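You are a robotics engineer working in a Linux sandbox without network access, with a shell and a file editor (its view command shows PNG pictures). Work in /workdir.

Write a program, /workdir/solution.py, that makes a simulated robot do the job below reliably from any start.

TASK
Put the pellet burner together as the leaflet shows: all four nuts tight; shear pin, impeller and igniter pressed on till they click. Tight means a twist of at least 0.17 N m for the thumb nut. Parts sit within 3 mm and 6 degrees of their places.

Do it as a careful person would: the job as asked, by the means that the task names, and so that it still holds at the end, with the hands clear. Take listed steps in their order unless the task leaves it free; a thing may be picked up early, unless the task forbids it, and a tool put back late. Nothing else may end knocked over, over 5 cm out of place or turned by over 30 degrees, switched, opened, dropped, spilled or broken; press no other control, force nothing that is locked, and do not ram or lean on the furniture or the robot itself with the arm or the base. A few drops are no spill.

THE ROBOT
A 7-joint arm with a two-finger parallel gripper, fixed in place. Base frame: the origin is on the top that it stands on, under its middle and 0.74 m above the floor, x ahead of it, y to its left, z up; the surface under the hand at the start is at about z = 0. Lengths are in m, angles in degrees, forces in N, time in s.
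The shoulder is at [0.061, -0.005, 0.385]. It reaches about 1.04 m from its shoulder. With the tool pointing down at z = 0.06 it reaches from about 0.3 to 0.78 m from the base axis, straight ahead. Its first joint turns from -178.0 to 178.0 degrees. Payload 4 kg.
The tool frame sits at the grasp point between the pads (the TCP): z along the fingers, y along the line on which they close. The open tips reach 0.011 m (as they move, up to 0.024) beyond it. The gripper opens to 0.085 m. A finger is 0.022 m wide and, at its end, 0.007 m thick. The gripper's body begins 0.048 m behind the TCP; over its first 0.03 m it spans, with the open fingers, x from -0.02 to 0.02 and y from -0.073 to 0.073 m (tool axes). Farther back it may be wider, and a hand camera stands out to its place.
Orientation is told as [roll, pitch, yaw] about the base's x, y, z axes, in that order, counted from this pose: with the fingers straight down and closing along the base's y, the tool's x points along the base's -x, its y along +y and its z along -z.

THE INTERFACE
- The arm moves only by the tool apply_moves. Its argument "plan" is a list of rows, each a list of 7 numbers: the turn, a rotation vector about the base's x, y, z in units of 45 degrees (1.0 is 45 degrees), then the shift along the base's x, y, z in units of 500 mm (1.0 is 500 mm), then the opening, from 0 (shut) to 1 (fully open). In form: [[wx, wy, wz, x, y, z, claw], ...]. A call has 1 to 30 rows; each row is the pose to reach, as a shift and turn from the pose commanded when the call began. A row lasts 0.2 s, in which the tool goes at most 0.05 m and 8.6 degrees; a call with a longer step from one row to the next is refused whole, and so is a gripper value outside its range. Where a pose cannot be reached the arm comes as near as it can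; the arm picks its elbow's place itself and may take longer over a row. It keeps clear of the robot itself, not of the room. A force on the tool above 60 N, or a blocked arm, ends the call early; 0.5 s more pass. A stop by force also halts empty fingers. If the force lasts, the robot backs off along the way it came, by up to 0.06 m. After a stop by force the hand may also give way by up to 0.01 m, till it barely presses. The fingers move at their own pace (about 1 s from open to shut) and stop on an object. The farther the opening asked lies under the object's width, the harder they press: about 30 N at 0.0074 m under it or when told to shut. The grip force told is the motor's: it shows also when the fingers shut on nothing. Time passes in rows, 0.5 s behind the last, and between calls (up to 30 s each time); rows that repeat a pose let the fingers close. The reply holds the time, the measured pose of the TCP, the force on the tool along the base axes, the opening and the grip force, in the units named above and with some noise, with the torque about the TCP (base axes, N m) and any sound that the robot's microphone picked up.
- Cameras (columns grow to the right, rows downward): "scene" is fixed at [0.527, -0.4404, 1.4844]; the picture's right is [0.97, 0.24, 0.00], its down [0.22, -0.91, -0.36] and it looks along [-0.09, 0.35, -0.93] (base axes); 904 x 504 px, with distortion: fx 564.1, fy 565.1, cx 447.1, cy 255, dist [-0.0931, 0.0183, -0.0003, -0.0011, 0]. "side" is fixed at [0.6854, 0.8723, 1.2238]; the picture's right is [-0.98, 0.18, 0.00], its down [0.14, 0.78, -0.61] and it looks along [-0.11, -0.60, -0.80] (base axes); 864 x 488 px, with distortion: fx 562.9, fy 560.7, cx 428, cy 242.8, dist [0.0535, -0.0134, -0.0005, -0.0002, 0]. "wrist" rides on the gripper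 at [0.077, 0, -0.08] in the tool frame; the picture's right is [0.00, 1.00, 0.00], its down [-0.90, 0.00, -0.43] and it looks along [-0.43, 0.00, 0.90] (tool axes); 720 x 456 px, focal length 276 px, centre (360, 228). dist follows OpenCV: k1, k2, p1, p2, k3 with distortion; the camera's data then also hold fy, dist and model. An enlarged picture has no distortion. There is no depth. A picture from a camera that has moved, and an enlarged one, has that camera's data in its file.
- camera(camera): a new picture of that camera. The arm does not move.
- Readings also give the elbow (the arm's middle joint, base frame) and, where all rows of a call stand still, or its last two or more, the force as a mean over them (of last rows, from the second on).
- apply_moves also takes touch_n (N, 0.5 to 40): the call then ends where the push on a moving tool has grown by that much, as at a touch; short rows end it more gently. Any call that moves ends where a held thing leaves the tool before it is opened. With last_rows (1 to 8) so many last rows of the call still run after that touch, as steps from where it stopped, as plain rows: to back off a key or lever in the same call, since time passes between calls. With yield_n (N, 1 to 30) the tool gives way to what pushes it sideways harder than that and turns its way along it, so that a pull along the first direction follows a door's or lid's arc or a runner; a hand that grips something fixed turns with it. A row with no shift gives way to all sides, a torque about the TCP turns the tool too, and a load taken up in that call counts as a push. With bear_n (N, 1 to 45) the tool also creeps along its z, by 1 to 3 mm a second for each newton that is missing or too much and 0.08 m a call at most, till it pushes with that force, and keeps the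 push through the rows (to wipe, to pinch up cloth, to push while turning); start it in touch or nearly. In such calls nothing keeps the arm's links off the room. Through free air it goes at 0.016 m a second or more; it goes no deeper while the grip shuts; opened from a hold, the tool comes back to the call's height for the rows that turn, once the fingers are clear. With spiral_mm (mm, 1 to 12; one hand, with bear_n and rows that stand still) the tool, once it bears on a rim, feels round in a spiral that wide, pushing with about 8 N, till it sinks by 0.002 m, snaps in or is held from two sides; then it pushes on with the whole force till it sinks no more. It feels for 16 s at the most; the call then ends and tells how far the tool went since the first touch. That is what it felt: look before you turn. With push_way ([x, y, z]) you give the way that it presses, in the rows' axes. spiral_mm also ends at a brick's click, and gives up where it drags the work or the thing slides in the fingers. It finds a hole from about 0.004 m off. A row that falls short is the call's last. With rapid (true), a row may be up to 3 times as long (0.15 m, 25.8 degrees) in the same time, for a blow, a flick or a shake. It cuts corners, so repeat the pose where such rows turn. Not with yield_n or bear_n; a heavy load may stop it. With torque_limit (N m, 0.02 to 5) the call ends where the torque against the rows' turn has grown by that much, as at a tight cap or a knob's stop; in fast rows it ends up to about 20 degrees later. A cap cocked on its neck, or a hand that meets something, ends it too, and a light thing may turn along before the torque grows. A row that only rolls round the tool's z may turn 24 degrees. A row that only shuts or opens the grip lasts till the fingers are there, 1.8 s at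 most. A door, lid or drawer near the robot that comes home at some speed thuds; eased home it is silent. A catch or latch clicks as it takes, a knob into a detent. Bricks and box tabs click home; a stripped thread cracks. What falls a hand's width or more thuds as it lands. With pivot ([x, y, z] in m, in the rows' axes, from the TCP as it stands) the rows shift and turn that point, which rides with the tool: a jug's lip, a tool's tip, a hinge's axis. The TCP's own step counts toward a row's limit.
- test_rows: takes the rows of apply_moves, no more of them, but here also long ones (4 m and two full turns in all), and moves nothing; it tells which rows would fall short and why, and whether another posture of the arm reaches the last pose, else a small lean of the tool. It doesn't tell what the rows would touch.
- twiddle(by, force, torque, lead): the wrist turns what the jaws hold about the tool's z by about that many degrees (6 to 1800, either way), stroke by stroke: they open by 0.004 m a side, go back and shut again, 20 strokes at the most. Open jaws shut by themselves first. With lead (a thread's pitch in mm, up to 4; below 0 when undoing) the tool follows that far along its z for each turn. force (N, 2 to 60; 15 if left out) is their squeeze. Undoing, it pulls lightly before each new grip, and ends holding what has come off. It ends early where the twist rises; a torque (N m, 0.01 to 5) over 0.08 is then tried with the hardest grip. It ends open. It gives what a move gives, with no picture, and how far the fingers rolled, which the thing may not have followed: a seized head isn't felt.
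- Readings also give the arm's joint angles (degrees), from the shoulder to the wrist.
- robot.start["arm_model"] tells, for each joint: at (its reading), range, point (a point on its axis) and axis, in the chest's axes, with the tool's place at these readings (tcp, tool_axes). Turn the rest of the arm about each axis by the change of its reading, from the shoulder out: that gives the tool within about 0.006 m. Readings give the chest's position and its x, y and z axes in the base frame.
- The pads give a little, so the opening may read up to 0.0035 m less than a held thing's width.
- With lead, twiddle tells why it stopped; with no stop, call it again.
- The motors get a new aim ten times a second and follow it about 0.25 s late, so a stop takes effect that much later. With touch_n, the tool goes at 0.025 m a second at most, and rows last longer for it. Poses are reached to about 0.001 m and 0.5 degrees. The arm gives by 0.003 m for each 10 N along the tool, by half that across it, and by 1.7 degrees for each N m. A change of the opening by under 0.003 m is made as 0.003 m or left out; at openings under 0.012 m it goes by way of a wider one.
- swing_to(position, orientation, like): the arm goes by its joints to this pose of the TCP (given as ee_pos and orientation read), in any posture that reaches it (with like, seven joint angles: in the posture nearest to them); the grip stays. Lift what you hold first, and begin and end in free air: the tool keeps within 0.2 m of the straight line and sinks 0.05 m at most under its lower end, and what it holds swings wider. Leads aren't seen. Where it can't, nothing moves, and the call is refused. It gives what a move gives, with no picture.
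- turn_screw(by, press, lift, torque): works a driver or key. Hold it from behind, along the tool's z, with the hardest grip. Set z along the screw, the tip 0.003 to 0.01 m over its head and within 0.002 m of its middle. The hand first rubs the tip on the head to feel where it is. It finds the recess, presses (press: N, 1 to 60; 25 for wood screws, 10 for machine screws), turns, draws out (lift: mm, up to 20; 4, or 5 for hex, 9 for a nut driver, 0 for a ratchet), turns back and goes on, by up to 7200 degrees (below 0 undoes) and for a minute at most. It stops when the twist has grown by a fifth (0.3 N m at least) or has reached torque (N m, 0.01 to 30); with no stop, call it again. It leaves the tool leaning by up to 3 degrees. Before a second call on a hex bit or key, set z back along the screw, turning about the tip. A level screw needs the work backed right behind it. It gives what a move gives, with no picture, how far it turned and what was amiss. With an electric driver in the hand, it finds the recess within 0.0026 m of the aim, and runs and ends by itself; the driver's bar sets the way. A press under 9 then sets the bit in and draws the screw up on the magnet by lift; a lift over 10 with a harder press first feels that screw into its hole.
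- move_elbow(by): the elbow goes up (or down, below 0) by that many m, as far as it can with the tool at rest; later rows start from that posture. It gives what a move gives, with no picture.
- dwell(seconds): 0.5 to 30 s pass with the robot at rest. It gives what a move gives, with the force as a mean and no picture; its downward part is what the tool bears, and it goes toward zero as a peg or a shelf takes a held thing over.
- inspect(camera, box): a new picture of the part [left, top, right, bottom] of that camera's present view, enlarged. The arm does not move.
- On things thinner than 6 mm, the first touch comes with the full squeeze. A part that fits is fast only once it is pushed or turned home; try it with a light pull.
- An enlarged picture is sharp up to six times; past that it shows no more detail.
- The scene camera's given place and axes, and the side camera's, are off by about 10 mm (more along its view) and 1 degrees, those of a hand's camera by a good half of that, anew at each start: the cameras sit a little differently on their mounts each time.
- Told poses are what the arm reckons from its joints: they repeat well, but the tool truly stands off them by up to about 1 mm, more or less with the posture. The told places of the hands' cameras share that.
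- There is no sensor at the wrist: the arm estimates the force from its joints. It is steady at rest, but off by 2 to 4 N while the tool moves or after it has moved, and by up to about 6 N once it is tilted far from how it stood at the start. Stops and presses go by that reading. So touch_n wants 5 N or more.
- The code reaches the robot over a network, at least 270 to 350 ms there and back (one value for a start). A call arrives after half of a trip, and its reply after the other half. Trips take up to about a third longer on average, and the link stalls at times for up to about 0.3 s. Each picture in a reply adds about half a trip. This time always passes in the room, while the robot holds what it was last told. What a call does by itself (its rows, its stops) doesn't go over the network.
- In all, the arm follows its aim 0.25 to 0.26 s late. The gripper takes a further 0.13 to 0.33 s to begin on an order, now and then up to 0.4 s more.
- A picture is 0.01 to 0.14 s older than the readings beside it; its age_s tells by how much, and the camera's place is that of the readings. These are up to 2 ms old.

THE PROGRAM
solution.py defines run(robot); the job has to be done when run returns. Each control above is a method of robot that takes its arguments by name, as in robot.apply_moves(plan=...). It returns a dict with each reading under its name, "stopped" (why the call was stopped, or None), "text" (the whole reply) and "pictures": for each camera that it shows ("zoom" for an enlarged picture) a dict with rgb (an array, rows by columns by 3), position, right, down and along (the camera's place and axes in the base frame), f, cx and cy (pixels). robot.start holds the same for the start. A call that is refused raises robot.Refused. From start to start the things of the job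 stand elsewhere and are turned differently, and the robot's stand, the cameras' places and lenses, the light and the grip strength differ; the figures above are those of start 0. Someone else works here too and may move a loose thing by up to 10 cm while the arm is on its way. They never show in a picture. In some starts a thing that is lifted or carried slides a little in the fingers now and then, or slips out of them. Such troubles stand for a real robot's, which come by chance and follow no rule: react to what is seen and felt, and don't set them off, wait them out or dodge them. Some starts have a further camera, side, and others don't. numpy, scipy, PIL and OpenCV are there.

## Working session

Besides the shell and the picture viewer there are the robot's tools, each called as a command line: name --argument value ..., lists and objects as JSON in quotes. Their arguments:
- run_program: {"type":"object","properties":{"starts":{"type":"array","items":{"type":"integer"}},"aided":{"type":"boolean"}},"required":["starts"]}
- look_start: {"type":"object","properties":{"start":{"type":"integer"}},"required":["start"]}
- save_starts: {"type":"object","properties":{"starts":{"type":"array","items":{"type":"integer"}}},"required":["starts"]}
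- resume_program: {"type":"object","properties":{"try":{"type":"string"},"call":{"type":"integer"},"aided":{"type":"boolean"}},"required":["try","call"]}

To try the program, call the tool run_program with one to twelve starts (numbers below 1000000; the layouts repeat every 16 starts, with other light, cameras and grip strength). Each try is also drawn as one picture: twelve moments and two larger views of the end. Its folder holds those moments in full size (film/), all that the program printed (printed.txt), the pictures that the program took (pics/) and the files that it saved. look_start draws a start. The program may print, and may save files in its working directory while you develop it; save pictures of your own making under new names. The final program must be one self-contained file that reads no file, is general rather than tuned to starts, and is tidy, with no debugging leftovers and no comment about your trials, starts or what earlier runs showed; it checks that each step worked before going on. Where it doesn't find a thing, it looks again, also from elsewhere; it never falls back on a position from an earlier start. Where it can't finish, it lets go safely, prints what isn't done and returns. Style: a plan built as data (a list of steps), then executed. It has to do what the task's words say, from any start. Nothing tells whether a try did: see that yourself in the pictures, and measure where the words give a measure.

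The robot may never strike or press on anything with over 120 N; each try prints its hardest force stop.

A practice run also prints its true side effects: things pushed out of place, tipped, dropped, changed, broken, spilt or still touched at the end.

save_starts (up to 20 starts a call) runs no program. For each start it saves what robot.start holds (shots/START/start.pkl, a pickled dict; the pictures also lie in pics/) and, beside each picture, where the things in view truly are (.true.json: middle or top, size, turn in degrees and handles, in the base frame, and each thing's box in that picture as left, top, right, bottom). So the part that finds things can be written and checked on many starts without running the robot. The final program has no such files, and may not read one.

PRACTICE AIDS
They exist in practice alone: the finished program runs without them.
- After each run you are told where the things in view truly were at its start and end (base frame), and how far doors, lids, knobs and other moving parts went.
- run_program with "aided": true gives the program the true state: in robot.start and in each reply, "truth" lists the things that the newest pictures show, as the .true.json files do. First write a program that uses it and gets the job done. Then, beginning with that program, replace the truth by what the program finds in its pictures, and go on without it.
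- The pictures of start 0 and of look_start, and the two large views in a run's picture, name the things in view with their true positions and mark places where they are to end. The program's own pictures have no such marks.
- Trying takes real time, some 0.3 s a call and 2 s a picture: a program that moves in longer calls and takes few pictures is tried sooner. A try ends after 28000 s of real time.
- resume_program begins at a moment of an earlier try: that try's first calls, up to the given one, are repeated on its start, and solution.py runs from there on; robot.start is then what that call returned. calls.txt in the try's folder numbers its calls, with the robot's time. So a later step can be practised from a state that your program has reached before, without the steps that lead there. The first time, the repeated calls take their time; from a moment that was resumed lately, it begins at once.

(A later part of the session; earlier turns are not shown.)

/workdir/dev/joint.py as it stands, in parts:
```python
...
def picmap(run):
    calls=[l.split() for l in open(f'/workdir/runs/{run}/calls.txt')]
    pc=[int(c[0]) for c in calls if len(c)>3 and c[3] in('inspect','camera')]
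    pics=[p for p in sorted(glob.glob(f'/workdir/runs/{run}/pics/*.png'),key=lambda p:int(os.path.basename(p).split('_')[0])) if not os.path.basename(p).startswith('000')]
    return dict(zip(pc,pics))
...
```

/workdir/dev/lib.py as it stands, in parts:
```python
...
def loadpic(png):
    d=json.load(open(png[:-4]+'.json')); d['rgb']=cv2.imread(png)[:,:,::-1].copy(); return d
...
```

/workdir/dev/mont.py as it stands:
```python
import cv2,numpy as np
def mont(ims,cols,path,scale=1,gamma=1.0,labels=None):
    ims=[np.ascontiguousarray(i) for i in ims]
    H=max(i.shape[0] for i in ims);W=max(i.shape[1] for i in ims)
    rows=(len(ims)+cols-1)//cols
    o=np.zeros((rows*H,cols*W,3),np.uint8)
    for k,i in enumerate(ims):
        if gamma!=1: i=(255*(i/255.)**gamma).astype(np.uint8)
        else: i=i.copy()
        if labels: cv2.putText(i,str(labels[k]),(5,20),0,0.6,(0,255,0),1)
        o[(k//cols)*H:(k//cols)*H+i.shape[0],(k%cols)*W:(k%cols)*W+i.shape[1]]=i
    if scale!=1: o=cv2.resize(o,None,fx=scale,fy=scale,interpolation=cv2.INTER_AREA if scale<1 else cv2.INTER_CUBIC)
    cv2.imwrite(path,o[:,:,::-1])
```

run_program --starts '[70,71,72,73,74,75,76,77,78,79,80,81]'

```text
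start 70: the program ran to its end; ended at 2022 s after 990 calls; force stops 0; side effects: none; picture: runs/025_start70/film.png
truly, at the start (base frame, m): fire pot middle [0.552, 0.023, 0.03], turned -43.0 degrees; flame spreader middle [0.322, -0.208, 0.023], turned 81.0 degrees; combustion fan middle [0.153, 0.538, 0.013], turned -69.0 degrees; fan guard middle [0.381, 0.809, 0.004], turned -114.0 degrees; auger motor middle [0.332, 0.607, 0.037], turned -107.0 degrees; nylon bearing middle [0.464, 0.555, 0.014], turned -52.0 degrees; auger middle [0.449, 0.394, 0.02], turned -93.0 degrees; auger cover middle [0.562, 0.688, 0.024], turned -59.0 degrees; pellet funnel middle [0.392, -0.001, 0.023], turned 16.0 degrees; thumb nut middle [0.131, 0.381, 0.012], turned -164.0 degrees; thumb nut middle [0.463, 0.139, 0.012], turned -140.0 degrees; thumb nut middle [0.203, 0.086, 0.012], turned 93.0 degrees; thumb nut middle [0.292, -0.083, 0.012], turned -106.0 degrees; igniter rod middle [0.288, 0.058, 0.046], turned -84.0 degrees; cooling impeller middle [0.104, 0.651, 0.011], turned -80.0 degrees; shear pin middle [0.293, 0.018, 0.054], turned -84.0 degrees
truly, at the end (base frame, m): fire pot middle [0.28, 0.208, 0.044], turned 90.0 degrees; flame spreader middle [0.28, 0.208, 0.089], turned 174.0 degrees; combustion fan middle [0.358, 0.34, 0.072], turned -90.0 degrees; fan guard middle [0.358, 0.339, 0.089], turned 0.0 degrees; auger motor middle [0.281, 0.448, 0.097], turned -90.0 degrees; nylon bearing middle [0.281, 0.385, 0.074], turned -90.0 degrees; auger middle [0.282, 0.341, 0.078], turned -90.0 degrees; auger cover middle [0.28, 0.308, 0.084], turned -90.0 degrees; pellet funnel middle [0.281, 0.342, 0.12], turned 90.0 degrees; thumb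 nut middle [0.382, 0.316, 0.104], turned 113.0 degrees; thumb nut middle [0.333, 0.364, 0.104], turned -145.0 degrees; thumb nut middle [0.218, 0.208, 0.074], turned 92.0 degrees; thumb nut middle [0.342, 0.208, 0.074], turned -79.0 degrees; igniter rod middle [0.325, 0.162, 0.05], turned -70.0 degrees; cooling impeller middle [0.287, 0.466, 0.133], turned -109.0 degrees; shear pin middle [0.281, 0.422, 0.083], turned -9.0 degrees
fan: the fan did not come up
nut: the fingers met something on their way
cover: a swing was stopped: the held thing left the tool; the commanded pose is now the measured one
cover: the cover needs another hold
The burner is put together.

start 71: the program ran to its end; ended at 1733 s after 915 calls; force stops 0; side effects: none; picture: runs/025_start71/film.png
truly, at the start (base frame, m): fire pot middle [0.161, -0.423, 0.03], turned 1.0 degrees; flame spreader middle [0.335, -0.516, 0.023], turned 2.0 degrees; combustion fan middle [0.233, 0.386, 0.013], turned 145.0 degrees; fan guard middle [0.135, 0.315, 0.004], turned -118.0 degrees; auger motor middle [0.327, 0.179, 0.037], turned -110.0 degrees; nylon bearing middle [0.278, 0.304, 0.014], turned -1.0 degrees; auger middle [0.428, 0.202, 0.014], turned 87.0 degrees; auger cover middle [0.542, 0.203, 0.024], turned 120.0 degrees; pellet funnel middle [0.468, -0.207, 0.023], turned -25.0 degrees; thumb nut middle [0.111, -0.279, 0.012], turned 85.0 degrees; thumb nut middle [0.383, -0.298, 0.012], turned 173.0 degrees; thumb nut middle [0.112, -0.142, 0.012], turned 140.0 degrees; thumb nut middle [0.403, -0.481, 0.012], turned -48.0 degrees; igniter rod middle [0.299, -0.336, 0.046], turned -96.0 degrees; cooling impeller middle [0.462, 0.419, 0.011], turned 180.0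 degrees; shear pin middle [0.294, -0.375, 0.054], turned -96.0 degrees
truly, at the end (base frame, m): fire pot middle [0.28, -0.192, 0.044], turned 90.0 degrees; flame spreader middle [0.28, -0.192, 0.089], turned 9.0 degrees; combustion fan middle [0.359, -0.06, 0.072], turned 90.0 degrees; fan guard middle [0.359, -0.06, 0.089], turned 180.0 degrees; auger motor middle [0.281, 0.049, 0.097], turned -90.0 degrees; nylon bearing middle [0.281, -0.016, 0.074], turned -90.0 degrees; auger middle [0.281, -0.059, 0.078], turned -89.0 degrees; auger cover middle [0.28, -0.091, 0.084], turned -90.0 degrees; pellet funnel middle [0.28, -0.058, 0.12], turned 0.0 degrees; thumb nut middle [0.342, -0.192, 0.074], turned 100.0 degrees; thumb nut middle [0.383, -0.085, 0.104], turned 168.0 degrees; thumb nut middle [0.218, -0.192, 0.074], turned 124.0 degrees; thumb nut middle [0.334, -0.036, 0.104], turned -31.0 degrees; igniter rod middle [0.325, -0.238, 0.05], turned -80.0 degrees; cooling impeller middle [0.287, 0.066, 0.133], turned 150.0 degrees; shear pin middle [0.281, 0.023, 0.083], turned 20.0 degrees
The burner is put together.

start 72: the program ran to its end; ended at 1863 s after 975 calls; force stops 0; side effects: none; picture: runs/025_start72/film.png
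truly, at the start (base frame, m): fire pot middle [0.342, -0.534, 0.03], turned -170.0 degrees; flame spreader middle [0.21, -0.623, 0.023], turned 116.0 degrees; combustion fan middle [0.168, 0.153, 0.013], turned -63.0 degrees; fan guard middle [0.371, 0.344, 0.004], turned -105.0 degrees; auger motor middle [0.282, 0.135, 0.037], turned -103.0 degrees; auger middle [0.362, -0.055, 0.014], turned 88.0 degrees; auger cover middle [0.433, 0.195, 0.024], turned 35.0 degrees; pellet funnel middle [0.373, -0.285, 0.023], turned -177.0 degrees; thumb nut middle [0.034, -0.415, 0.012], turned 26.0 degrees; thumb nut middle [0.041, -0.253, 0.012], turned -151.0 degrees; thumb nut middle [0.427, -0.433, 0.012], turned 148.0 degrees; thumb nut middle [0.069, -0.641, 0.012], turned 71.0 degrees; igniter rod middle [0.16, -0.469, 0.046], turned -87.0 degrees; cooling impeller middle [0.19, 0.29, 0.011], turned 104.0 degrees; shear pin middle [0.162, -0.509, 0.054], turned -87.0 degrees; leaflet middle [0.552, -0.165, 0.133], turned -89.0 degrees
truly, at the end (base frame, m): fire pot middle [0.23, -0.242, 0.044], turned -90.0 degrees; flame spreader middle [0.229, -0.242, 0.089], turned 129.0 degrees; combustion fan middle [0.308, -0.11, 0.072], turned -90.0 degrees; fan guard middle [0.308, -0.11, 0.089], turned -90.0 degrees; auger motor middle [0.231, -0.002, 0.097], turned -90.0 degrees; nylon bearing middle [0.23, -0.065, 0.074], turned 90.0 degrees; auger middle [0.231, -0.109, 0.078], turned -89.0 degrees; auger cover middle [0.231, -0.142, 0.084], turned -90.0 degrees; pellet funnel middle [0.231, -0.108, 0.12], turned 180.0 degrees; thumb nut middle [0.284, -0.085, 0.104], turned 51.0 degrees; thumb nut middle [0.168, -0.242, 0.074], turned -169.0 degrees; thumb nut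 middle [0.292, -0.242, 0.074], turned 114.0 degrees; thumb nut middle [0.332, -0.134, 0.104], turned 94.0 degrees; igniter rod middle [0.275, -0.288, 0.05], turned -60.0 degrees; cooling impeller middle [0.237, 0.015, 0.133], turned 50.0 degrees; shear pin middle [0.231, -0.028, 0.082], turned -140.0 degrees
guard: the fingers did not close on the guard
guard: the guard was not where it had been
The burner is put together.

start 73: the program ran to its end; ended at 2507 s after 1409 calls; force stops 0; side effects: none; picture: runs/025_start73/film.png
truly, at the start (base frame, m): fire pot middle [0.526, -0.303, 0.03], turned -80.0 degrees; flame spreader middle [0.324, -0.486, 0.023], turned -52.0 degrees; combustion fan middle [0.328, 0.352, 0.013], turned -154.0 degrees; fan guard middle [0.161, 0.307, 0.004], turned -124.0 degrees; auger motor middle [0.31, 0.181, 0.037], turned 119.0 degrees; nylon bearing middle [0.452, 0.354, 0.014], turned -9.0 degrees; auger middle [0.441, 0.006, 0.02], turned -85.0 degrees; auger cover middle [0.432, 0.22, 0.024], turned -90.0 degrees; pellet funnel middle [0.288, -0.377, 0.023], turned 174.0 degrees; thumb nut middle [0.073, -0.478, 0.012], turned 114.0 degrees; thumb nut middle [0.108, -0.16, 0.012], turned 173.0 degrees; thumb nut middle [0.142, -0.086, 0.012], turned -73.0 degrees; thumb nut middle [0.239, -0.539, 0.012], turned 176.0 degrees; igniter rod middle [0.183, -0.34, 0.046], turned -94.0 degrees; cooling impeller middle [0.509, 0.275, 0.011], turned -179.0 degrees; shear pin middle [0.18, -0.38, 0.054], turned -94.0 degrees
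truly, at the end (base frame, m): fire pot middle [0.28, -0.192, 0.044], turned -90.0 degrees; flame spreader middle [0.279, -0.193, 0.089], turned -42.0 degrees; combustion fan middle [0.359, -0.061, 0.072], turned 180.0 degrees; fan guard middle [0.358, -0.06, 0.089], turned -90.0 degrees; auger motor middle [0.281, 0.049, 0.097], turned -90.0 degrees; nylon bearing middle [0.28, -0.016, 0.074], turned -91.0 degrees; auger middle [0.281, -0.06, 0.078], turned -90.0 degrees; auger cover middle [0.279, -0.091, 0.084], turned -90.0 degrees; pellet funnel middle [0.279, -0.057, 0.12], turned -90.0 degrees; thumb nut middle [0.382, -0.084, 0.104], turned 148.0 degrees; thumb nut middle [0.342, -0.192, 0.074], turned -177.0 degrees; thumb nut middle [0.218, -0.192, 0.074], turned 94.0 degrees; thumb nut middle [0.333, -0.035, 0.104], turned -155.0 degrees; igniter rod middle [0.325, -0.238, 0.05], turned -69.0 degrees; cooling impeller middle [0.287, 0.066, 0.133], turned 170.0 degrees; shear pin middle [0.281, 0.023, 0.083], turned 43.0 degrees
guard: the guard does not go in
nut: the nut does not go in
nut: the nut does not go in
bearing: the bearing does not go in
bearing: the bearing does not go in
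motor: the motor does not go in
motor: the motor does not go in
auger: the auger needs another hold
pin: the pin does not go in
The burner is put together.

start 74: the program ran to its end; ended at 1938 s after 1034 calls; force stops 0; side effects: none; picture: runs/025_start74/film.png
truly, at the start (base frame, m): fire pot middle [0.235, 0.177, 0.03], turned -160.0 degrees; flame spreader middle [0.074, 0.241, 0.023], turned -117.0 degrees; combustion fan middle [0.771, 0.499, 0.013], turned -141.0 degrees; fan guard middle [0.882, 0.477, 0.004], turned 8.0 degrees; auger motor middle [0.773, 0.246, 0.037], turned 76.0 degrees; nylon bearing middle [0.766, 0.116, 0.014], turned 66.0 degrees; auger middle [0.594, 0.129, 0.02], turned 177.0 degrees; auger cover middle [0.789, 0.007, 0.024], turned -126.0 degrees; pellet funnel middle [0.421, 0.131, 0.023], turned 90.0 degrees; thumb nut middle [0.298, 0.348, 0.012], turned 70.0 degrees; thumb nut middle [0.33, 0.492, 0.012], turned -159.0 degrees; thumb nut middle [0.494, 0.421, 0.012], turned 118.0 degrees; thumb nut middle [0.242, 0.578, 0.012], turned 179.0 degrees; igniter rod middle [0.205, 0.347, 0.046], turned -171.0 degrees; cooling impeller middle [0.961, 0.211, 0.011], turned 167.0 degrees; shear pin middle [0.166, 0.341, 0.054], turned -171.0 degrees
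truly, at the end (base frame, m): fire pot middle [0.407, 0.32, 0.044], turned -180.0 degrees; flame spreader middle [0.407, 0.321, 0.089], turned -164.0 degrees; combustion fan middle [0.539, 0.241, 0.072], turned -90.0 degrees; fan guard middle [0.54, 0.242, 0.089], turned -90.0 degrees; auger motor middle [0.649, 0.321, 0.097], turned -180.0 degrees; nylon bearing middle [0.584, 0.32, 0.074], turned 179.0 degrees; auger middle [0.541, 0.32, 0.078], turned 180.0 degrees; auger cover middle [0.508, 0.32, 0.084], turned 180.0 degrees; pellet funnel middle [0.542, 0.32, 0.12], turned 90.0 degrees; thumb nut middle [0.408, 0.258, 0.074], turned 47.0 degrees; thumb nut middle [0.565, 0.266, 0.104], turned 142.0 degrees; thumb nut middle [0.408, 0.382, 0.074], turned 31.0 degrees; thumb nut middle [0.516, 0.217, 0.104], turned 99.0 degrees; igniter rod middle [0.362, 0.275, 0.05], turned 160.0 degrees; cooling impeller middle [0.666, 0.315, 0.133], turned -100.0 degrees; shear pin middle [0.623, 0.321, 0.083], turned 139.0 degrees
guard: a swing was stopped: the held thing left the tool; the commanded pose is now the measured one
The burner is put together.

start 75: the program ran to its end; ended at 2064 s after 1090 calls; force stops 0; side effects: none; picture: runs/025_start75/film.png
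truly, at the start (base frame, m): fire pot middle [0.748, -0.132, 0.03], turned 138.0 degrees; flame spreader middle [0.925, -0.15, 0.023], turned 15.0 degrees; combustion fan middle [0.309, -0.164, 0.013], turned 71.0 degrees; fan guard middle [0.107, 0.294, 0.004], turned 109.0 degrees; auger motor middle [0.306, 0.137, 0.037], turned -29.0 degrees; nylon bearing middle [0.365, 0.223, 0.014], turned -127.0 degrees; auger middle [0.535, 0.127, 0.02], turned -56.0 degrees; auger cover middle [0.389, 0.341, 0.024], turned -5.0 degrees; pellet funnel middle [0.63, -0.293, 0.023], turned -56.0 degrees; thumb nut middle [0.476, -0.332, 0.012], turned -82.0 degrees; thumb nut middle [0.58, -0.436, 0.012], turned 163.0 degrees; thumb nut middle [0.361, -0.254, 0.012], turned 87.0 degrees; thumb nut middle [0.809, -0.328, 0.012], turned 131.0 degrees; igniter rod middle [0.686, -0.342, 0.046], turned -42.0 degrees; cooling impeller middle [0.196, 0.189, 0.011], turned -60.0 degrees; shear pin middle [0.716, -0.368, 0.054], turned -42.0 degrees
truly, at the end (base frame, m): fire pot middle [0.547, -0.15, 0.044], turned 135.0 degrees; flame spreader middle [0.547, -0.151, 0.089], turned -82.0 degrees; combustion fan middle [0.508, -0.002, 0.072], turned 135.0 degrees; fan guard middle [0.508, -0.001, 0.089], turned -45.0 degrees; auger motor middle [0.377, 0.02, 0.097], turned -45.0 degrees; nylon bearing middle [0.422, -0.025, 0.074], turned 135.0 degrees; auger middle [0.453, -0.056, 0.078], turned -45.0 degrees; auger cover middle [0.476, -0.079, 0.084], turned -45.0 degrees; pellet funnel middle [0.451, -0.055, 0.12], turned -45.0 degrees; thumb nut middle [0.542, -0.002, 0.104], turned -84.0 degrees; thumb nut middle [0.473, -0.002, 0.104], turned 166.0 degrees; thumb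 nut middle [0.59, -0.106, 0.074], turned 78.0 degrees; thumb nut middle [0.502, -0.194, 0.074], turned 154.0 degrees; igniter rod middle [0.61, -0.151, 0.05], turned -25.0 degrees; cooling impeller middle [0.369, 0.036, 0.133], turned -114.0 degrees; shear pin middle [0.396, 0.002, 0.083], turned -75.0 degrees
bearing: the bearing does not go in
spreader: the spreader does not go in
spreader: the spreader does not go in
The burner is put together.

start 76: the program ran to its end; ended at 1951 s after 948 calls; force stops 0; side effects: none; picture: runs/025_start76/film.png
truly, at the start (base frame, m): fire pot middle [0.224, -0.248, 0.03], turned -98.0 degrees; flame spreader middle [0.142, -0.515, 0.023], turned 86.0 degrees; combustion fan middle [0.238, 0.083, 0.013], turned -25.0 degrees; fan guard middle [0.458, 0.358, 0.004], turned 13.0 degrees; auger motor middle [0.809, 0.159, 0.037], turned 9.0 degrees; nylon bearing middle [0.513, 0.155, 0.014], turned -92.0 degrees; auger middle [0.46, -0.162, 0.02], turned -140.0 degrees; auger cover middle [0.598, 0.087, 0.024], turned -106.0 degrees; pellet funnel middle [0.096, -0.413, 0.023], turned -171.0 degrees; thumb nut middle [0.312, -0.319, 0.012], turned -161.0 degrees; thumb nut middle [0.087, -0.188, 0.012], turned -78.0 degrees; thumb nut middle [-0.054, -0.148, 0.012], turned -79.0 degrees; thumb nut middle [0.398, -0.42, 0.012], turned 74.0 degrees; igniter rod middle [0.059, -0.305, 0.046], turned -149.0 degrees; cooling impeller middle [0.765, 0.046, 0.011], turned -24.0 degrees; shear pin middle [0.025, -0.325, 0.054], turned -149.0 degrees
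truly, at the end (base frame, m): fire pot middle [0.275, -0.122, 0.044], turned 46.0 degrees; flame spreader middle [0.275, -0.122, 0.089], turned 175.0 degrees; combustion fan middle [0.423, -0.084, 0.072], turned -135.0 degrees; fan guard middle [0.424, -0.084, 0.089], turned -45.0 degrees; auger motor middle [0.445, 0.048, 0.097], turned -135.0 degrees; nylon bearing middle [0.399, 0.003, 0.074], turned -135.0 degrees; auger middle [0.369, -0.028, 0.078], turned -135.0 degrees; auger cover middle [0.344, -0.051, 0.084], turned -135.0 degrees; pellet funnel middle [0.368, -0.027, 0.12], turned -135.0 degrees; thumb nut middle [0.423, -0.049, 0.104], turned -145.0 degrees; thumb nut middle [0.318, -0.165, 0.074], turned -69.0 degrees; thumb nut middle [0.231, -0.078, 0.074], turned -36.0 degrees; thumb nut middle [0.423, -0.118, 0.104], turned 138.0 degrees; igniter rod middle [0.274, -0.186, 0.05], turned -107.0 degrees; cooling impeller middle [0.461, 0.056, 0.133], turned -24.0 degrees; shear pin middle [0.427, 0.03, 0.083], turned -28.0 degrees
motor: the motor was not where it had been
cover: a swing was stopped: the held thing left the tool; the commanded pose is now the measured one
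The burner is put together.

start 77: the program ran to its end; ended at 2048 s after 1099 calls; force stops 0; side effects: none; picture: runs/025_start77/film.png
truly, at the start (base frame, m): fire pot middle [0.657, -0.079, 0.03], turned -2.0 degrees; flame spreader middle [0.846, 0.038, 0.023], turned 177.0 degrees; combustion fan middle [0.322, -0.101, 0.013], turned 95.0 degrees; fan guard middle [0.098, 0.264, 0.004], turned 58.0 degrees; auger motor middle [0.249, 0.235, 0.037], turned 53.0 degrees; nylon bearing middle [0.08, 0.413, 0.014], turned -79.0 degrees; auger middle [0.447, 0.213, 0.02], turned -54.0 degrees; auger cover middle [0.252, 0.425, 0.024], turned -133.0 degrees; pellet funnel middle [0.625, 0.063, 0.023], turned -53.0 degrees; thumb nut middle [0.564, 0.019, 0.012], turned 48.0 degrees; thumb nut middle [0.441, -0.301, 0.012], turned -49.0 degrees; thumb nut middle [0.761, -0.332, 0.012], turned 133.0 degrees; thumb nut middle [0.737, -0.154, 0.012], turned -178.0 degrees; igniter rod middle [0.676, -0.24, 0.046], turned -46.0 degrees; cooling impeller middle [0.316, 0.353, 0.011], turned -133.0 degrees; shear pin middle [0.704, -0.269, 0.054], turned -46.0 degrees
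truly, at the end (base frame, m): fire pot middle [0.476, -0.08, 0.044], turned -45.0 degrees; flame spreader middle [0.476, -0.079, 0.089], turned 103.0 degrees; combustion fan middle [0.439, 0.069, 0.072], turned -135.0 degrees; fan guard middle [0.438, 0.069, 0.089], turned -45.0 degrees; auger motor middle [0.306, 0.09, 0.097], turned -45.0 degrees; nylon bearing middle [0.351, 0.045, 0.074], turned -45.0 degrees; auger middle [0.381, 0.013, 0.078], turned -45.0 degrees; auger cover middle [0.404, -0.008, 0.084], turned -45.0 degrees; pellet funnel middle [0.38, 0.017, 0.12], turned -45.0 degrees; thumb nut middle [0.519, -0.035, 0.074], turned -34.0 degrees; thumb nut middle [0.472, 0.069, 0.104], turned -38.0 degrees; thumb nut middle [0.431, -0.123, 0.074], turned 166.0 degrees; thumb nut middle [0.402, 0.069, 0.104], turned 176.0 degrees; igniter rod middle [0.54, -0.08, 0.05], turned -34.0 degrees; cooling impeller middle [0.298, 0.107, 0.133], turned -165.0 degrees; shear pin middle [0.324, 0.072, 0.083], turned 17.0 degrees
guard: the guard needs another hold
guard: the guard does not go in
The burner is put together.

start 78: the program ran to its end; ended at 1745 s after 970 calls; force stops 0; side effects: none; picture: runs/025_start78/film.png
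truly, at the start (base frame, m): fire pot middle [0.363, -0.485, 0.03], turned -70.0 degrees; flame spreader middle [0.429, -0.685, 0.023], turned 101.0 degrees; combustion fan middle [0.471, -0.056, 0.013], turned -89.0 degrees; fan guard middle [0.357, 0.032, 0.004], turned 20.0 degrees; auger motor middle [0.59, 0.104, 0.037], turned 11.0 degrees; auger middle [0.458, -0.214, 0.02], turned -104.0 degrees; auger cover middle [0.447, 0.093, 0.024], turned -100.0 degrees; pellet funnel middle [0.495, -0.49, 0.023], turned 68.0 degrees; thumb nut middle [0.081, -0.266, 0.012], turned -89.0 degrees; thumb nut middle [0.233, -0.723, 0.012], turned -172.0 degrees; thumb nut middle [0.499, -0.575, 0.012], turned -154.0 degrees; thumb nut middle [0.132, -0.597, 0.012], turned -20.0 degrees; igniter rod middle [0.199, -0.543, 0.046], turned -77.0 degrees; cooling impeller middle [0.243, 0.141, 0.011], turned -172.0 degrees; shear pin middle [0.208, -0.582, 0.054], turned -77.0 degrees; leaflet middle [0.629, -0.192, 0.133], turned -89.0 degrees
truly, at the end (base frame, m): fire pot middle [0.28, -0.342, 0.044], turned -90.0 degrees; flame spreader middle [0.28, -0.342, 0.089], turned 62.0 degrees; combustion fan middle [0.357, -0.21, 0.072], turned -90.0 degrees; fan guard middle [0.358, -0.21, 0.089], turned 0.0 degrees; auger motor middle [0.281, -0.102, 0.097], turned -90.0 degrees; nylon bearing middle [0.281, -0.165, 0.074], turned -90.0 degrees; auger middle [0.281, -0.21, 0.078], turned -90.0 degrees; auger cover middle [0.28, -0.242, 0.084], turned -90.0 degrees; pellet funnel middle [0.28, -0.208, 0.12], turned 90.0 degrees; thumb nut middle [0.218, -0.342, 0.074], turned -118.0 degrees; thumb nut middle [0.342, -0.342, 0.074], turned 168.0 degrees; thumb nut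 middle [0.382, -0.234, 0.104], turned 180.0 degrees; thumb nut middle [0.334, -0.186, 0.104], turned 48.0 degrees; igniter rod middle [0.325, -0.388, 0.05], turned -61.0 degrees; cooling impeller middle [0.287, -0.085, 0.133], turned 130.0 degrees; shear pin middle [0.28, -0.129, 0.083], turned -70.0 degrees
The burner is put together.

start 79: the program ran to its end; ended at 2749 s after 1527 calls; force stops 0; side effects: none; picture: runs/025_start79/film.png
truly, at the start (base frame, m): fire pot middle [0.355, -0.493, 0.03], turned -92.0 degrees; flame spreader middle [0.163, -0.45, 0.023], turned 165.0 degrees; combustion fan middle [0.386, 0.19, 0.013], turned -8.0 degrees; fan guard middle [0.202, 0.265, 0.004], turned 84.0 degrees; auger motor middle [0.296, 0.016, 0.037], turned -88.0 degrees; nylon bearing middle [0.416, 0.036, 0.014], turned 134.0 degrees; auger middle [0.457, -0.208, 0.02], turned -95.0 degrees; auger cover middle [0.506, 0.136, 0.024], turned -24.0 degrees; pellet funnel middle [0.409, -0.585, 0.023], turned -175.0 degrees; thumb nut middle [0.042, -0.631, 0.012], turned 17.0 degrees; thumb nut middle [0.406, -0.663, 0.012], turned 61.0 degrees; thumb nut middle [0.48, -0.415, 0.012], turned -17.0 degrees; thumb nut middle [0.289, -0.724, 0.012], turned 22.0 degrees; igniter rod middle [0.216, -0.534, 0.046], turned -103.0 degrees; cooling impeller middle [0.169, 0.105, 0.011], turned -121.0 degrees; shear pin middle [0.207, -0.573, 0.054], turned -103.0 degrees
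truly, at the end (base frame, m): fire pot middle [0.28, -0.342, 0.044], turned 90.0 degrees; flame spreader middle [0.163, -0.45, 0.023], turned 165.0 degrees; combustion fan middle [0.358, -0.21, 0.072], turned 0.0 degrees; fan guard middle [0.358, -0.21, 0.089], turned 0.0 degrees; auger motor middle [0.28, -0.102, 0.097], turned -90.0 degrees; nylon bearing middle [0.28, -0.166, 0.074], turned 90.0 degrees; auger middle [0.279, -0.21, 0.078], turned -90.0 degrees; auger cover middle [0.506, 0.136, 0.024], turned -24.0 degrees; pellet funnel middle [0.409, -0.585, 0.023], turned -175.0 degrees; thumb nut middle [0.333, -0.186, 0.104], turned 39.0 degrees; thumb nut middle [0.383, -0.234, 0.104], turned 36.0 degrees; thumb nut middle [0.218, -0.342, 0.074], turned 61.0 degrees; thumb nut middle [0.342, -0.342, 0.074], turned -34.0 degrees; igniter rod middle [0.217, -0.534, 0.046], turned -103.0 degrees; cooling impeller middle [0.169, 0.105, 0.011], turned -121.0 degrees; shear pin middle [0.28, -0.128, 0.091], turned 81.0 degrees
pot: a move was stopped: stopped in row 2: the held thing left the tool; the commanded pose is now the measured one
nut: the nut did not come up
nut: the nut did not come up
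pin: a swing was stopped: the held thing left the tool; the commanded pose is now the measured one
pin: the pin does not sit in its place
pin: the pin was not where it had been
pin: the pin is not found
pin: the pin is not found
pin: the pin is not found
Stopped, as the pin could not be fitted. Not fitted: pin, impeller, cover, igniter, spreader, funnel.

start 80: the program ran to its end; ended at 1826 s after 914 calls; force stops 0; side effects: none; picture: runs/025_start80/film.png
truly, at the start (base frame, m): fire pot middle [0.319, -0.224, 0.03], turned 66.0 degrees; flame spreader middle [-0.031, -0.194, 0.023], turned 45.0 degrees; combustion fan middle [0.441, 0.285, 0.013], turned -157.0 degrees; fan guard middle [0.61, 0.408, 0.004], turned -59.0 degrees; auger motor middle [0.64, 0.184, 0.037], turned -135.0 degrees; nylon bearing middle [0.752, -0.002, 0.014], turned -143.0 degrees; auger middle [0.547, -0.092, 0.02], turned 50.0 degrees; auger cover middle [0.868, 0.064, 0.024], turned 116.0 degrees; pellet funnel middle [0.236, 0.013, 0.023], turned -77.0 degrees; thumb nut middle [0.336, -0.418, 0.012], turned -100.0 degrees; thumb nut middle [0.277, -0.334, 0.012], turned -35.0 degrees; thumb nut middle [0.249, -0.075, 0.012], turned 116.0 degrees; thumb nut middle [0.204, -0.429, 0.012], turned -177.0 degrees; igniter rod middle [0.183, -0.236, 0.046], turned -116.0 degrees; cooling impeller middle [0.736, 0.24, 0.011], turned 152.0 degrees; shear pin middle [0.165, -0.272, 0.054], turned -116.0 degrees
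truly, at the end (base frame, m): fire pot middle [0.346, -0.051, 0.044], turned 45.0 degrees; flame spreader middle [0.346, -0.052, 0.089], turned 160.0 degrees; combustion fan middle [0.493, -0.014, 0.072], turned 135.0 degrees; fan guard middle [0.493, -0.012, 0.089], turned 45.0 degrees; auger motor middle [0.516, 0.119, 0.097], turned -135.0 degrees; nylon bearing middle [0.47, 0.073, 0.074], turned -135.0 degrees; auger middle [0.439, 0.043, 0.078], turned -136.0 degrees; auger cover middle [0.416, 0.019, 0.084], turned -135.0 degrees; pellet funnel middle [0.441, 0.043, 0.12], turned -45.0 degrees; thumb nut middle [0.389, -0.095, 0.074], turned 162.0 degrees; thumb nut middle [0.494, -0.047, 0.104], turned -25.0 degrees; thumb nut middle [0.301, -0.007, 0.074], turned -150.0 degrees; thumb nut middle [0.494, 0.022, 0.104], turned -140.0 degrees; igniter rod middle [0.344, -0.115, 0.05], turned -75.0 degrees; cooling impeller middle [0.532, 0.127, 0.133], turned 145.0 degrees; shear pin middle [0.497, 0.1, 0.083], turned -6.0 degrees
nut: the nut needs another hold
nut: the nut is not seen in the fingers
The burner is put together.

start 81: the program ran to its end; ended at 1827 s after 970 calls; force stops 0; side effects: none; picture: runs/025_start81/film.png
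truly, at the start (base frame, m): fire pot middle [0.036, -0.246, 0.03], turned 167.0 degrees; flame spreader middle [0.334, -0.316, 0.023], turned -80.0 degrees; combustion fan middle [0.318, 0.178, 0.013], turned 154.0 degrees; fan guard middle [0.199, 0.242, 0.004], turned -38.0 degrees; auger motor middle [0.286, 0.384, 0.037], turned -172.0 degrees; nylon bearing middle [0.418, 0.265, 0.014], turned 170.0 degrees; auger middle [0.457, -0.184, 0.019], turned -68.0 degrees; auger cover middle [0.504, 0.235, 0.024], turned 89.0 degrees; pellet funnel middle [0.472, -0.331, 0.023], turned 145.0 degrees; thumb nut middle [0.148, -0.398, 0.012], turned -54.0 degrees; thumb nut middle [0.212, -0.468, 0.012], turned 137.0 degrees; thumb nut middle [0.257, -0.626, 0.012], turned -51.0 degrees; thumb nut middle [0.345, -0.613, 0.012], turned 51.0 degrees; igniter rod middle [0.385, -0.414, 0.046], turned -57.0 degrees; cooling impeller middle [0.34, 0.282, 0.011], turned -151.0 degrees; shear pin middle [0.407, -0.447, 0.054], turned -57.0 degrees
truly, at the end (base frame, m): fire pot middle [0.28, -0.193, 0.044], turned 90.0 degrees; flame spreader middle [0.28, -0.192, 0.089], turned -77.0 degrees; combustion fan middle [0.358, -0.061, 0.072], turned 90.0 degrees; fan guard middle [0.359, -0.061, 0.089], turned -90.0 degrees; auger motor middle [0.28, 0.048, 0.097], turned -90.0 degrees; nylon bearing middle [0.28, -0.016, 0.074], turned 90.0 degrees; auger middle [0.279, -0.06, 0.078], turned -90.0 degrees; auger cover middle [0.28, -0.091, 0.084], turned -90.0 degrees; pellet funnel middle [0.28, -0.058, 0.12], turned -180.0 degrees; thumb nut middle [0.333, -0.035, 0.104], turned -24.0 degrees; thumb nut middle [0.382, -0.084, 0.104], turned 159.0 degrees; thumb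 nut middle [0.218, -0.192, 0.074], turned -112.0 degrees; thumb nut middle [0.342, -0.192, 0.074], turned 43.0 degrees; igniter rod middle [0.325, -0.238, 0.05], turned -40.0 degrees; cooling impeller middle [0.286, 0.065, 0.133], turned 179.0 degrees; shear pin middle [0.28, 0.022, 0.083], turned 46.0 degrees
The burner is put together.
```

```bash
cd /workdir; md5sum solution.py; ls runs/025_start79 | head; wc -l runs/025_start79/calls.txt; head -5 runs/025_start79/calls.txt | cut -c1-300; ls runs/025_start79/pics | wc -l; ls runs/025_start79/pics | head
```

```text
91b87cf1e993760f6a4e099fd6ed45cb  solution.py
calls.txt
film
film.png
pics
printed.txt
solution.py
1527 runs/025_start79/calls.txt
1 7.8 s swing_to
2 8.8 s apply_moves
3 9.1 s camera
4 17.1 s swing_to
5 18.1 s apply_moves
918
000_scene.json
000_scene.png
000_side.json
000_side.png
000_wrist.json
000_wrist.png
004_wrist.json
004_wrist.png
008_wrist.json
008_wrist.png
```

View /workdir/runs/025_start79/film.png

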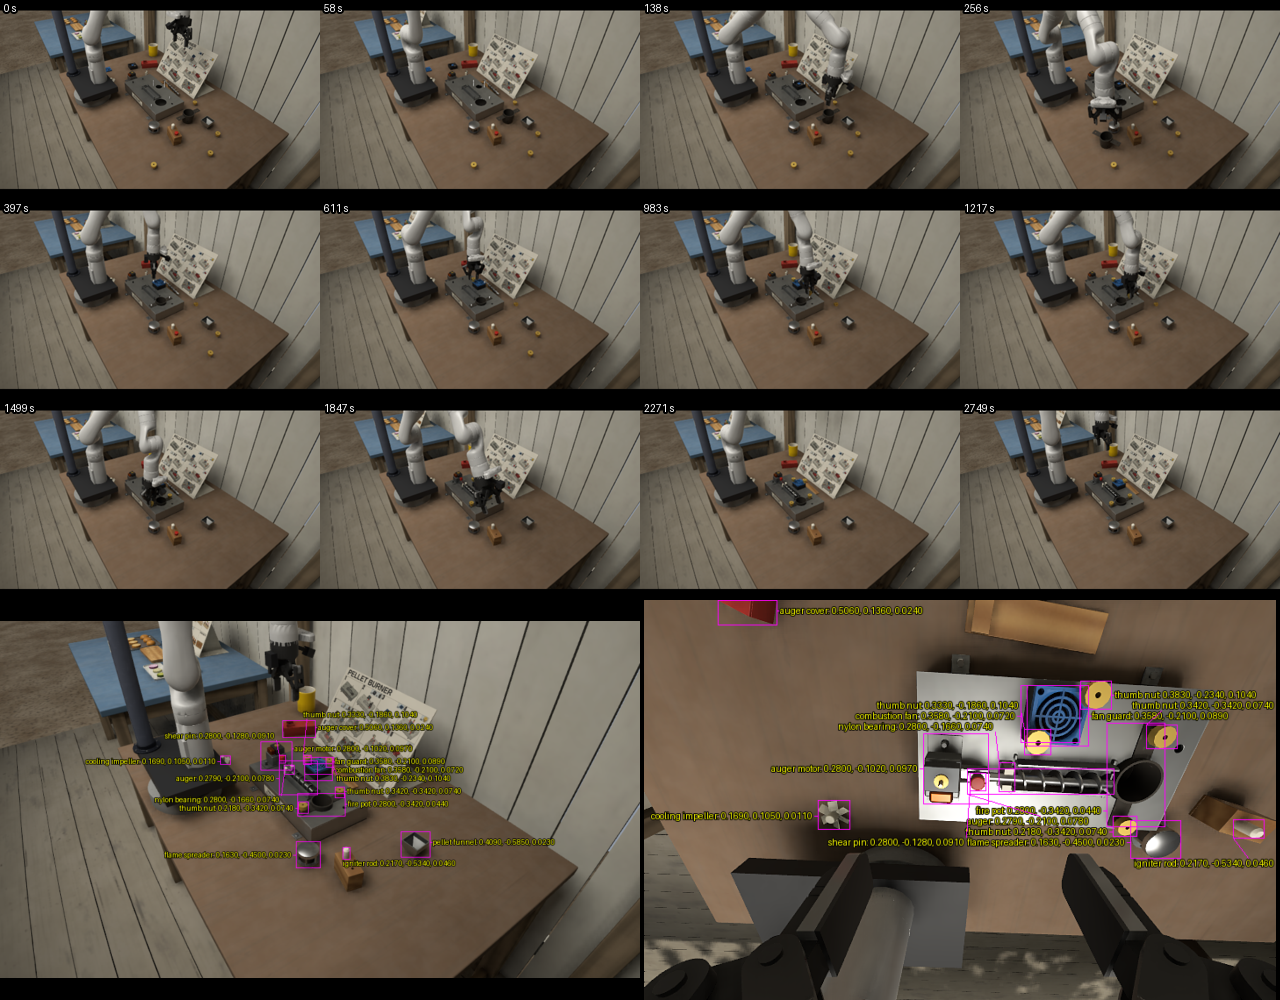

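```bash
cd /workdir/runs/025_start79; awk '$2>1480 && $2<1850' calls.txt | awk '{printf "%s:%s:%s ", $1,$2,substr($4,1,5)}' | fold -w 200; echo; cat printed.txt; cd /workdir/dev; cat pano.py lib.py | head -120
```

```text
700:1480.4:apply 701:1485.0:apply 702:1486.4:apply 703:1487.4:apply 704:1488.4:apply 705:1489.4:apply 706:1490.4:apply 707:1491.4:apply 708:1492.4:apply 709:1493.4:apply 710:1494.5:apply 711:1495.5:ap
ply 712:1496.6:apply 713:1497.6:apply 714:1498.7:apply 715:1499.7:apply 716:1500.7:apply 717:1501.7:apply 718:1502.7:apply 719:1503.7:apply 720:1504.7:apply 721:1505.7:apply 722:1506.7:apply 723:1508.
6:apply 724:1513.2:apply 725:1514.8:apply 726:1515.9:apply 727:1516.9:apply 728:1517.8:apply 729:1518.8:apply 730:1519.9:apply 731:1520.9:apply 732:1521.9:apply 733:1523.0:apply 734:1524.2:apply 735:1
525.2:apply 736:1526.2:apply 737:1527.5:apply 738:1528.5:apply 739:1529.5:apply 740:1530.5:apply 741:1531.5:apply 742:1532.5:apply 743:1533.5:apply 744:1534.6:apply 745:1535.7:apply 746:1537.3:apply 7
47:1542.0:apply 748:1543.6:apply 749:1544.7:apply 750:1545.7:apply 751:1546.8:apply 752:1547.8:apply 753:1548.8:apply 754:1549.9:apply 755:1550.9:apply 756:1551.8:apply 757:1552.8:apply 758:1553.8:app
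ly 759:1554.8:apply 760:1556.0:apply 761:1557.0:apply 762:1558.3:apply 763:1559.5:apply 764:1561.4:apply 765:1565.3:apply 766:1567.0:apply 767:1568.0:apply 768:1569.0:apply 769:1570.0:apply 770:1571.0
:apply 771:1572.8:apply 772:1573.9:apply 773:1574.9:apply 774:1575.2:inspe 775:1577.2:apply 776:1579.4:swing 777:1582.1:swing 778:1583.4:apply 779:1584.4:apply 780:1585.8:apply 781:1586.0:inspe 782:15
87.3:apply 783:1589.9:apply 784:1591.5:apply 785:1594.5:apply 786:1594.8:inspe 787:1596.4:apply 788:1599.3:swing 789:1600.3:apply 790:1602.6:apply 791:1602.8:inspe 792:1603.4:camer 793:1604.6:apply 79
4:1606.3:apply 795:1607.8:apply 796:1609.0:apply 797:1609.3:inspe 798:1610.9:apply 799:1613.5:swing 800:1614.5:apply 801:1615.8:apply 802:1617.5:apply 803:1617.8:inspe 804:1619.1:apply 805:1622.1:appl
y 806:1624.2:apply 807:1627.2:apply 808:1627.6:inspe 809:1629.1:apply 810:1631.1:swing 811:1632.7:apply 812:1633.0:inspe 813:1633.7:camer 814:1634.9:apply 815:1635.9:apply 816:1636.9:apply 817:1639.5:
apply 818:1641.2:apply 819:1642.4:apply 820:1642.7:inspe 821:1644.5:apply 822:1647.2:swing 823:1648.5:apply 824:1649.5:apply 825:1651.2:apply 826:1651.4:inspe 827:1653.3:apply 828:1656.2:apply 829:165
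7.8:apply 830:1660.8:apply 831:1661.1:inspe 832:1663.0:apply 833:1665.1:swing 834:1666.1:apply 835:1668.3:apply 836:1668.7:inspe 837:1669.2:camer 838:1670.4:apply 839:1671.4:apply 840:1672.4:apply 841
:1673.4:apply 842:1675.9:apply 843:1677.4:apply 844:1678.6:apply 845:1678.9:inspe 846:1685.8:apply 847:1689.9:swing 848:1690.9:apply 849:1692.1:apply 850:1692.4:inspe 851:1693.6:apply 852:1696.4:apply
 853:1698.0:apply 854:1701.0:apply 855:1701.3:inspe 856:1704.2:apply 857:1706.5:swing 858:1708.0:apply 859:1709.4:apply 860:1709.7:inspe 861:1713.7:swing 862:1714.7:apply 863:1716.7:apply 864:1717.1:i
nspe 865:1717.5:inspe 866:1718.0:inspe 867:1718.4:inspe 868:1721.5:swing 869:1722.5:apply 870:1722.8:inspe 871:1726.6:swing 872:1727.7:apply 873:1728.0:inspe 874:1728.8:inspe 875:1752.0:swing 876:1753
.0:apply 877:1754.2:apply 878:1756.0:apply 879:1756.4:inspe 880:1757.8:apply 881:1760.6:apply 882:1762.2:apply 883:1765.2:apply 884:1765.5:inspe 885:1769.0:apply 886:1778.6:swing 887:1779.6:apply 888:
1781.8:apply 889:1782.2:inspe 890:1782.7:camer 891:1784.0:apply 892:1785.0:apply 893:1786.6:apply 894:1787.6:apply 895:1788.6:apply 896:1790.8:apply 897:1792.1:apply 898:1792.3:inspe 899:1793.9:apply 
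900:1798.0:swing 901:1799.0:apply 902:1801.0:apply 903:1801.4:camer 904:1801.9:inspe 905:1808.1:swing 906:1809.1:apply 907:1809.4:camer 908:1810.0:inspe 909:1810.5:inspe 910:1819.0:swing 911:1820.0:ap
ply 912:1822.0:apply 913:1822.3:inspe 914:1825.1:swing 915:1826.2:apply 916:1828.0:apply 917:1828.3:inspe 918:1828.8:inspe 919:1829.2:inspe 920:1829.7:inspe 921:1832.2:swing 922:1833.3:apply 923:1833.
6:inspe 924:1836.5:swing 925:1837.5:apply 926:1837.9:inspe 927:1840.9:swing 928:1842.0:apply 929:1842.3:inspe 930:1846.6:swing 931:1847.7:apply 932:1847.9:inspe 
pot: a move was stopped: stopped in row 2: the held thing left the tool; the commanded pose is now the measured one
nut: the nut did not come up
nut: the nut did not come up
pin: a swing was stopped: the held thing left the tool; the commanded pose is now the measured one
pin: the pin does not sit in its place
pin: the pin was not where it had been
pin: the pin is not found
pin: the pin is not found
pin: the pin is not found
Stopped, as the pin could not be fitted. Not fitted: pin, impeller, cover, igniter, spreader, funnel.
import sys; sys.path.insert(0,'/workdir/dev')
from joint import *
def widths(run):
    return {int(l[1:].split()[0]):float(re.search(r" w (\S+)",l)[1])*1e-3 for l in open(f"/workdir/runs/{run}/log.txt") if " q [" in l}
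def width_at(W,k): return W[max(n for n in W if n<=k)]
def panos(run,lo=0,hi=1e9):
    W=widths(run)
    mount,ch=runmount(run); pm=picmap(run); out=[]; ks=sorted(pm); i=0
    while i+3<len(ks):
        if ks[i+3]==ks[i]+3 and lo<=ks[i]<=hi:
            P=[loadpic(pm[k]) for k in ks[i:i+4]]
            if all(abs(p['f']-2*WRIST_F)<2 for p in P):
                out.append((ks[i],View({**P[0],'rgb':np.vstack([np.hstack([P[0]['rgb'],P[1]['rgb']]),np.hstack([P[2]['rgb'],P[3]['rgb']])])},mount,width_at(W,ks[i])))); i+=4; continue
        i+=1
    return ch,out
if __name__=='__main__':
    ch,V=panos('019_start17'); K=KINDS['nut']; b=Bench(None,ch); ims=[]
    for c in ([0.148,-0.398],[0.212,-0.468],[0.257,-0.626],[0.345,-0.613]):
        row=[]
        for n,v in V:
            p=np.r_[c,0.012]
            if not v.sees(p[None],b.furniture())[0] or np.linalg.norm((p-v.eye)[:2])>0.55: continue
            tab=apply(b.table,grid(.6,.4,0,step=.03)); tab=tab[v.inside(v.project(tab),5)]
            masks=colour_masks(v,tab); f=search(K,K.model,K.rests[0],v,masks,p*[1,1,0]+grid(.02,.02,0,step=.004),b.furniture())
            row.append((n,round(max([s for s,T in f],default=0),2)))
        print(c,row)
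    print([(n,v.eye.round(2)) for n,v in V])
    mont([cv2.resize(v.rgb,None,fx=.45,fy=.45,interpolation=cv2.INTER_AREA) for n,v in V[:6]],2,'/tmp/m.png',1,1)
import pickle,sys,glob,time,json,os
for f in sorted(glob.glob('/workdir/src/[a-y]_*.py')): exec(compile(open(f).read(),f,'exec'))
from mont import mont
np.set_printoptions(precision=3,suppress=True,linewidth=170)
def draw(view,items,gamma=0.75,others=()):
    im=(255*(view.rgb/255.)**gamma).astype(np.uint8)
    for k,(model,T) in enumerate(items):
        pts,_=outline(model,T,view,3*view.pixel(apply(T,model.middle)),others)
        for u in view.project(apply(T,pts)): im[int(u[1]),int(u[0])]=[(0,255,0),(255,0,255),(255,255,0)][k%3]
    return im
def show(T): return f"({T[0,3]*1e3:.2f} {T[1,3]*1e3:.2f} {T[2,3]*1e3:.2f} | {np.round(turn_of(pose(yaw=-yaw_of(T))@T)[:2],2)} yaw {yaw_of(T):.2f})"
import re
def loadpic(png):
    d=json.load(open(png[:-4]+'.json')); d['rgb']=cv2.imread(png)[:,:,::-1].copy(); return d
def runpics(folder):
    return [(os.path.basename(p)[:-4],loadpic(p)) for p in sorted(glob.glob(folder+'/pics/*.png')) if not os.path.basename(p).startswith('000')]
def surveydir(k): return sorted(glob.glob(f'/workdir/runs/00[678]_start{k}'))[-1]
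def truth(k):
    out=[]
    for f in sorted(glob.glob(f'/workdir/shots/{k}/pics/*.true.json')):
        for t in json.load(open(f))['things']:
            if not any(o['name']==t['name'] and o['centre']==t['centre'] for o in out): out.append(t)
    return out
def mosaics(k):
    """survey views emulated as 2x mosaics"""
    cal=pickle.load(open('/workdir/dev/cal.pkl','rb')); P=[p for n,p in runpics(surveydir(k))]; out=[]
    for s in range(4):
        full=dict(P[5*s]); im=cv2.resize(full['rgb'],None,fx=2,fy=2,interpolation=cv2.INTER_CUBIC)
        for t in P[5*s+1:5*s+5]:
            z=2*full['f']/t['f']; A=np.array([[z,0,2*full['cx']-z*t['cx']+0.5*z-0.5],[0,z,2*full['cy']-z*t['cy']+0.5*z-0.5]])
            w=cv2.warpAffine(t['rgb'],A,(1440,912),flags=cv2.INTER_LINEAR); m=cv2.warpAffine(np.full((456,720),255,np.uint8),A,(1440,912))>254
            im[m]=w[m]
        full.update(rgb=im,f=2*full['f'],cx=2*full['cx'],cy=2*full['cy']); out.append(View(full,cal[k][1],0.085))
    return cal[k][0],out
def runmount(run):
    l=[x for x in open(f'/workdir/runs/{run}/log.txt') if 'set_up' in x][0]
    m=re.findall(r'\[([^\]]*)\]',l.split('mount')[1]); c=re.search(r'\((\S+) (\S+) \S+ \| \[.*?\] (\S+)\)',l).groups()
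    return pose(np.array(m[0].split(),float)*MM,turn(np.array(m[1].split(),float))),pose([float(c[0])*MM,float(c[1])*MM,0.06],yaw=float(c[2]))
```

```bash
cd /workdir/dev; cat joint.py | head -30; cat mont.py; cat > see.py <<'E'
from joint import *
run=sys.argv[1]; pm=picmap(run); ims=[]
for n in map(int,sys.argv[2:]):
    p=loadpic(pm[n]); im=(255*(p['rgb']/255.)**0.8).astype(np.uint8); cv2.putText(im,f"{n} z{p['position'][2]:.3f}",(10,30),0,1,(0,255,0),2); ims.append(im)
mont(ims,3,'/tmp/m.png',1,.75)
E
python see.py 025_start79 879 884 889 890 898 903 904 909 913 923 926 929
```

```text
"""development: joint fit of shape parameters over logged refit / sits pictures"""
import sys; sys.path.insert(0,'/workdir/dev')
from lib import *
def picmap(run):
    calls=[l.split() for l in open(f'/workdir/runs/{run}/calls.txt')]
    pc=[int(c[0]) for c in calls if len(c)>3 and c[3] in('inspect','camera')]
    pics=[p for p in sorted(glob.glob(f'/workdir/runs/{run}/pics/*.png'),key=lambda p:int(os.path.basename(p).split('_')[0])) if not os.path.basename(p).startswith('000')]
    return dict(zip(pc,pics))
def parse_pose(s):
    x,y,z,r,yaw=re.search(r'\((\S+) (\S+) (\S+) \| \[(.*?)\] (\S+)\)',s).groups()
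    r=[*map(float,r.split())]
    if len(r)==2: r=r+[min(np.arange(-130,130,0.25),key=lambda c:abs(yaw_of(pose(rotation=turn(r+[c]))))+abs(c)/1000) if np.hypot(*r)>8 else 0]
    return pose(np.array([x,y,z],float)*MM,turn([0,0,float(yaw)])@turn(r))
def collect(name,runs=None,least=0.7,with_truth=False):
    out=[]
    for d in runs or sorted(glob.glob('/workdir/runs/01*')):
        run=os.path.basename(d)
        if not os.path.exists(f'/workdir/runs/{run}/log.txt'): continue
        try: mount,ch=runmount(run)
        except Exception: continue
        pm=picmap(run); w=0.085
        for l in open(f'/workdir/runs/{run}/log.txt'):
            m=re.match(r'\[(\d+) ',l)
            if not m: continue
            n=int(m.group(1)); ww=re.search(r' w (\d+\.\d) g ',l)
            if ww: w=float(ww.group(1))*MM
            m=re.search(rf'(refit|sits) {name} (?:True )?(\d\.\d+)',l)
            if m and float(m.group(2))>least and n in pm:
                T=parse_pose(l); T=ch@T if m.group(1)=='sits' else T
                tr=re.search(r'vs-truth \[(.*?)\] yaw (\S+) tilt (\S+)',l)
import cv2,numpy as np
def mont(ims,cols,path,scale=1,gamma=1.0,labels=None):
    ims=[np.ascontiguousarray(i) for i in ims]
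    H=max(i.shape[0] for i in ims);W=max(i.shape[1] for i in ims)
    rows=(len(ims)+cols-1)//cols
    o=np.zeros((rows*H,cols*W,3),np.uint8)
    for k,i in enumerate(ims):
        if gamma!=1: i=(255*(i/255.)**gamma).astype(np.uint8)
        else: i=i.copy()
        if labels: cv2.putText(i,str(labels[k]),(5,20),0,0.6,(0,255,0),1)
        o[(k//cols)*H:(k//cols)*H+i.shape[0],(k%cols)*W:(k%cols)*W+i.shape[1]]=i
    if scale!=1: o=cv2.resize(o,None,fx=scale,fy=scale,interpolation=cv2.INTER_AREA if scale<1 else cv2.INTER_CUBIC)
    cv2.imwrite(path,o[:,:,::-1])
```

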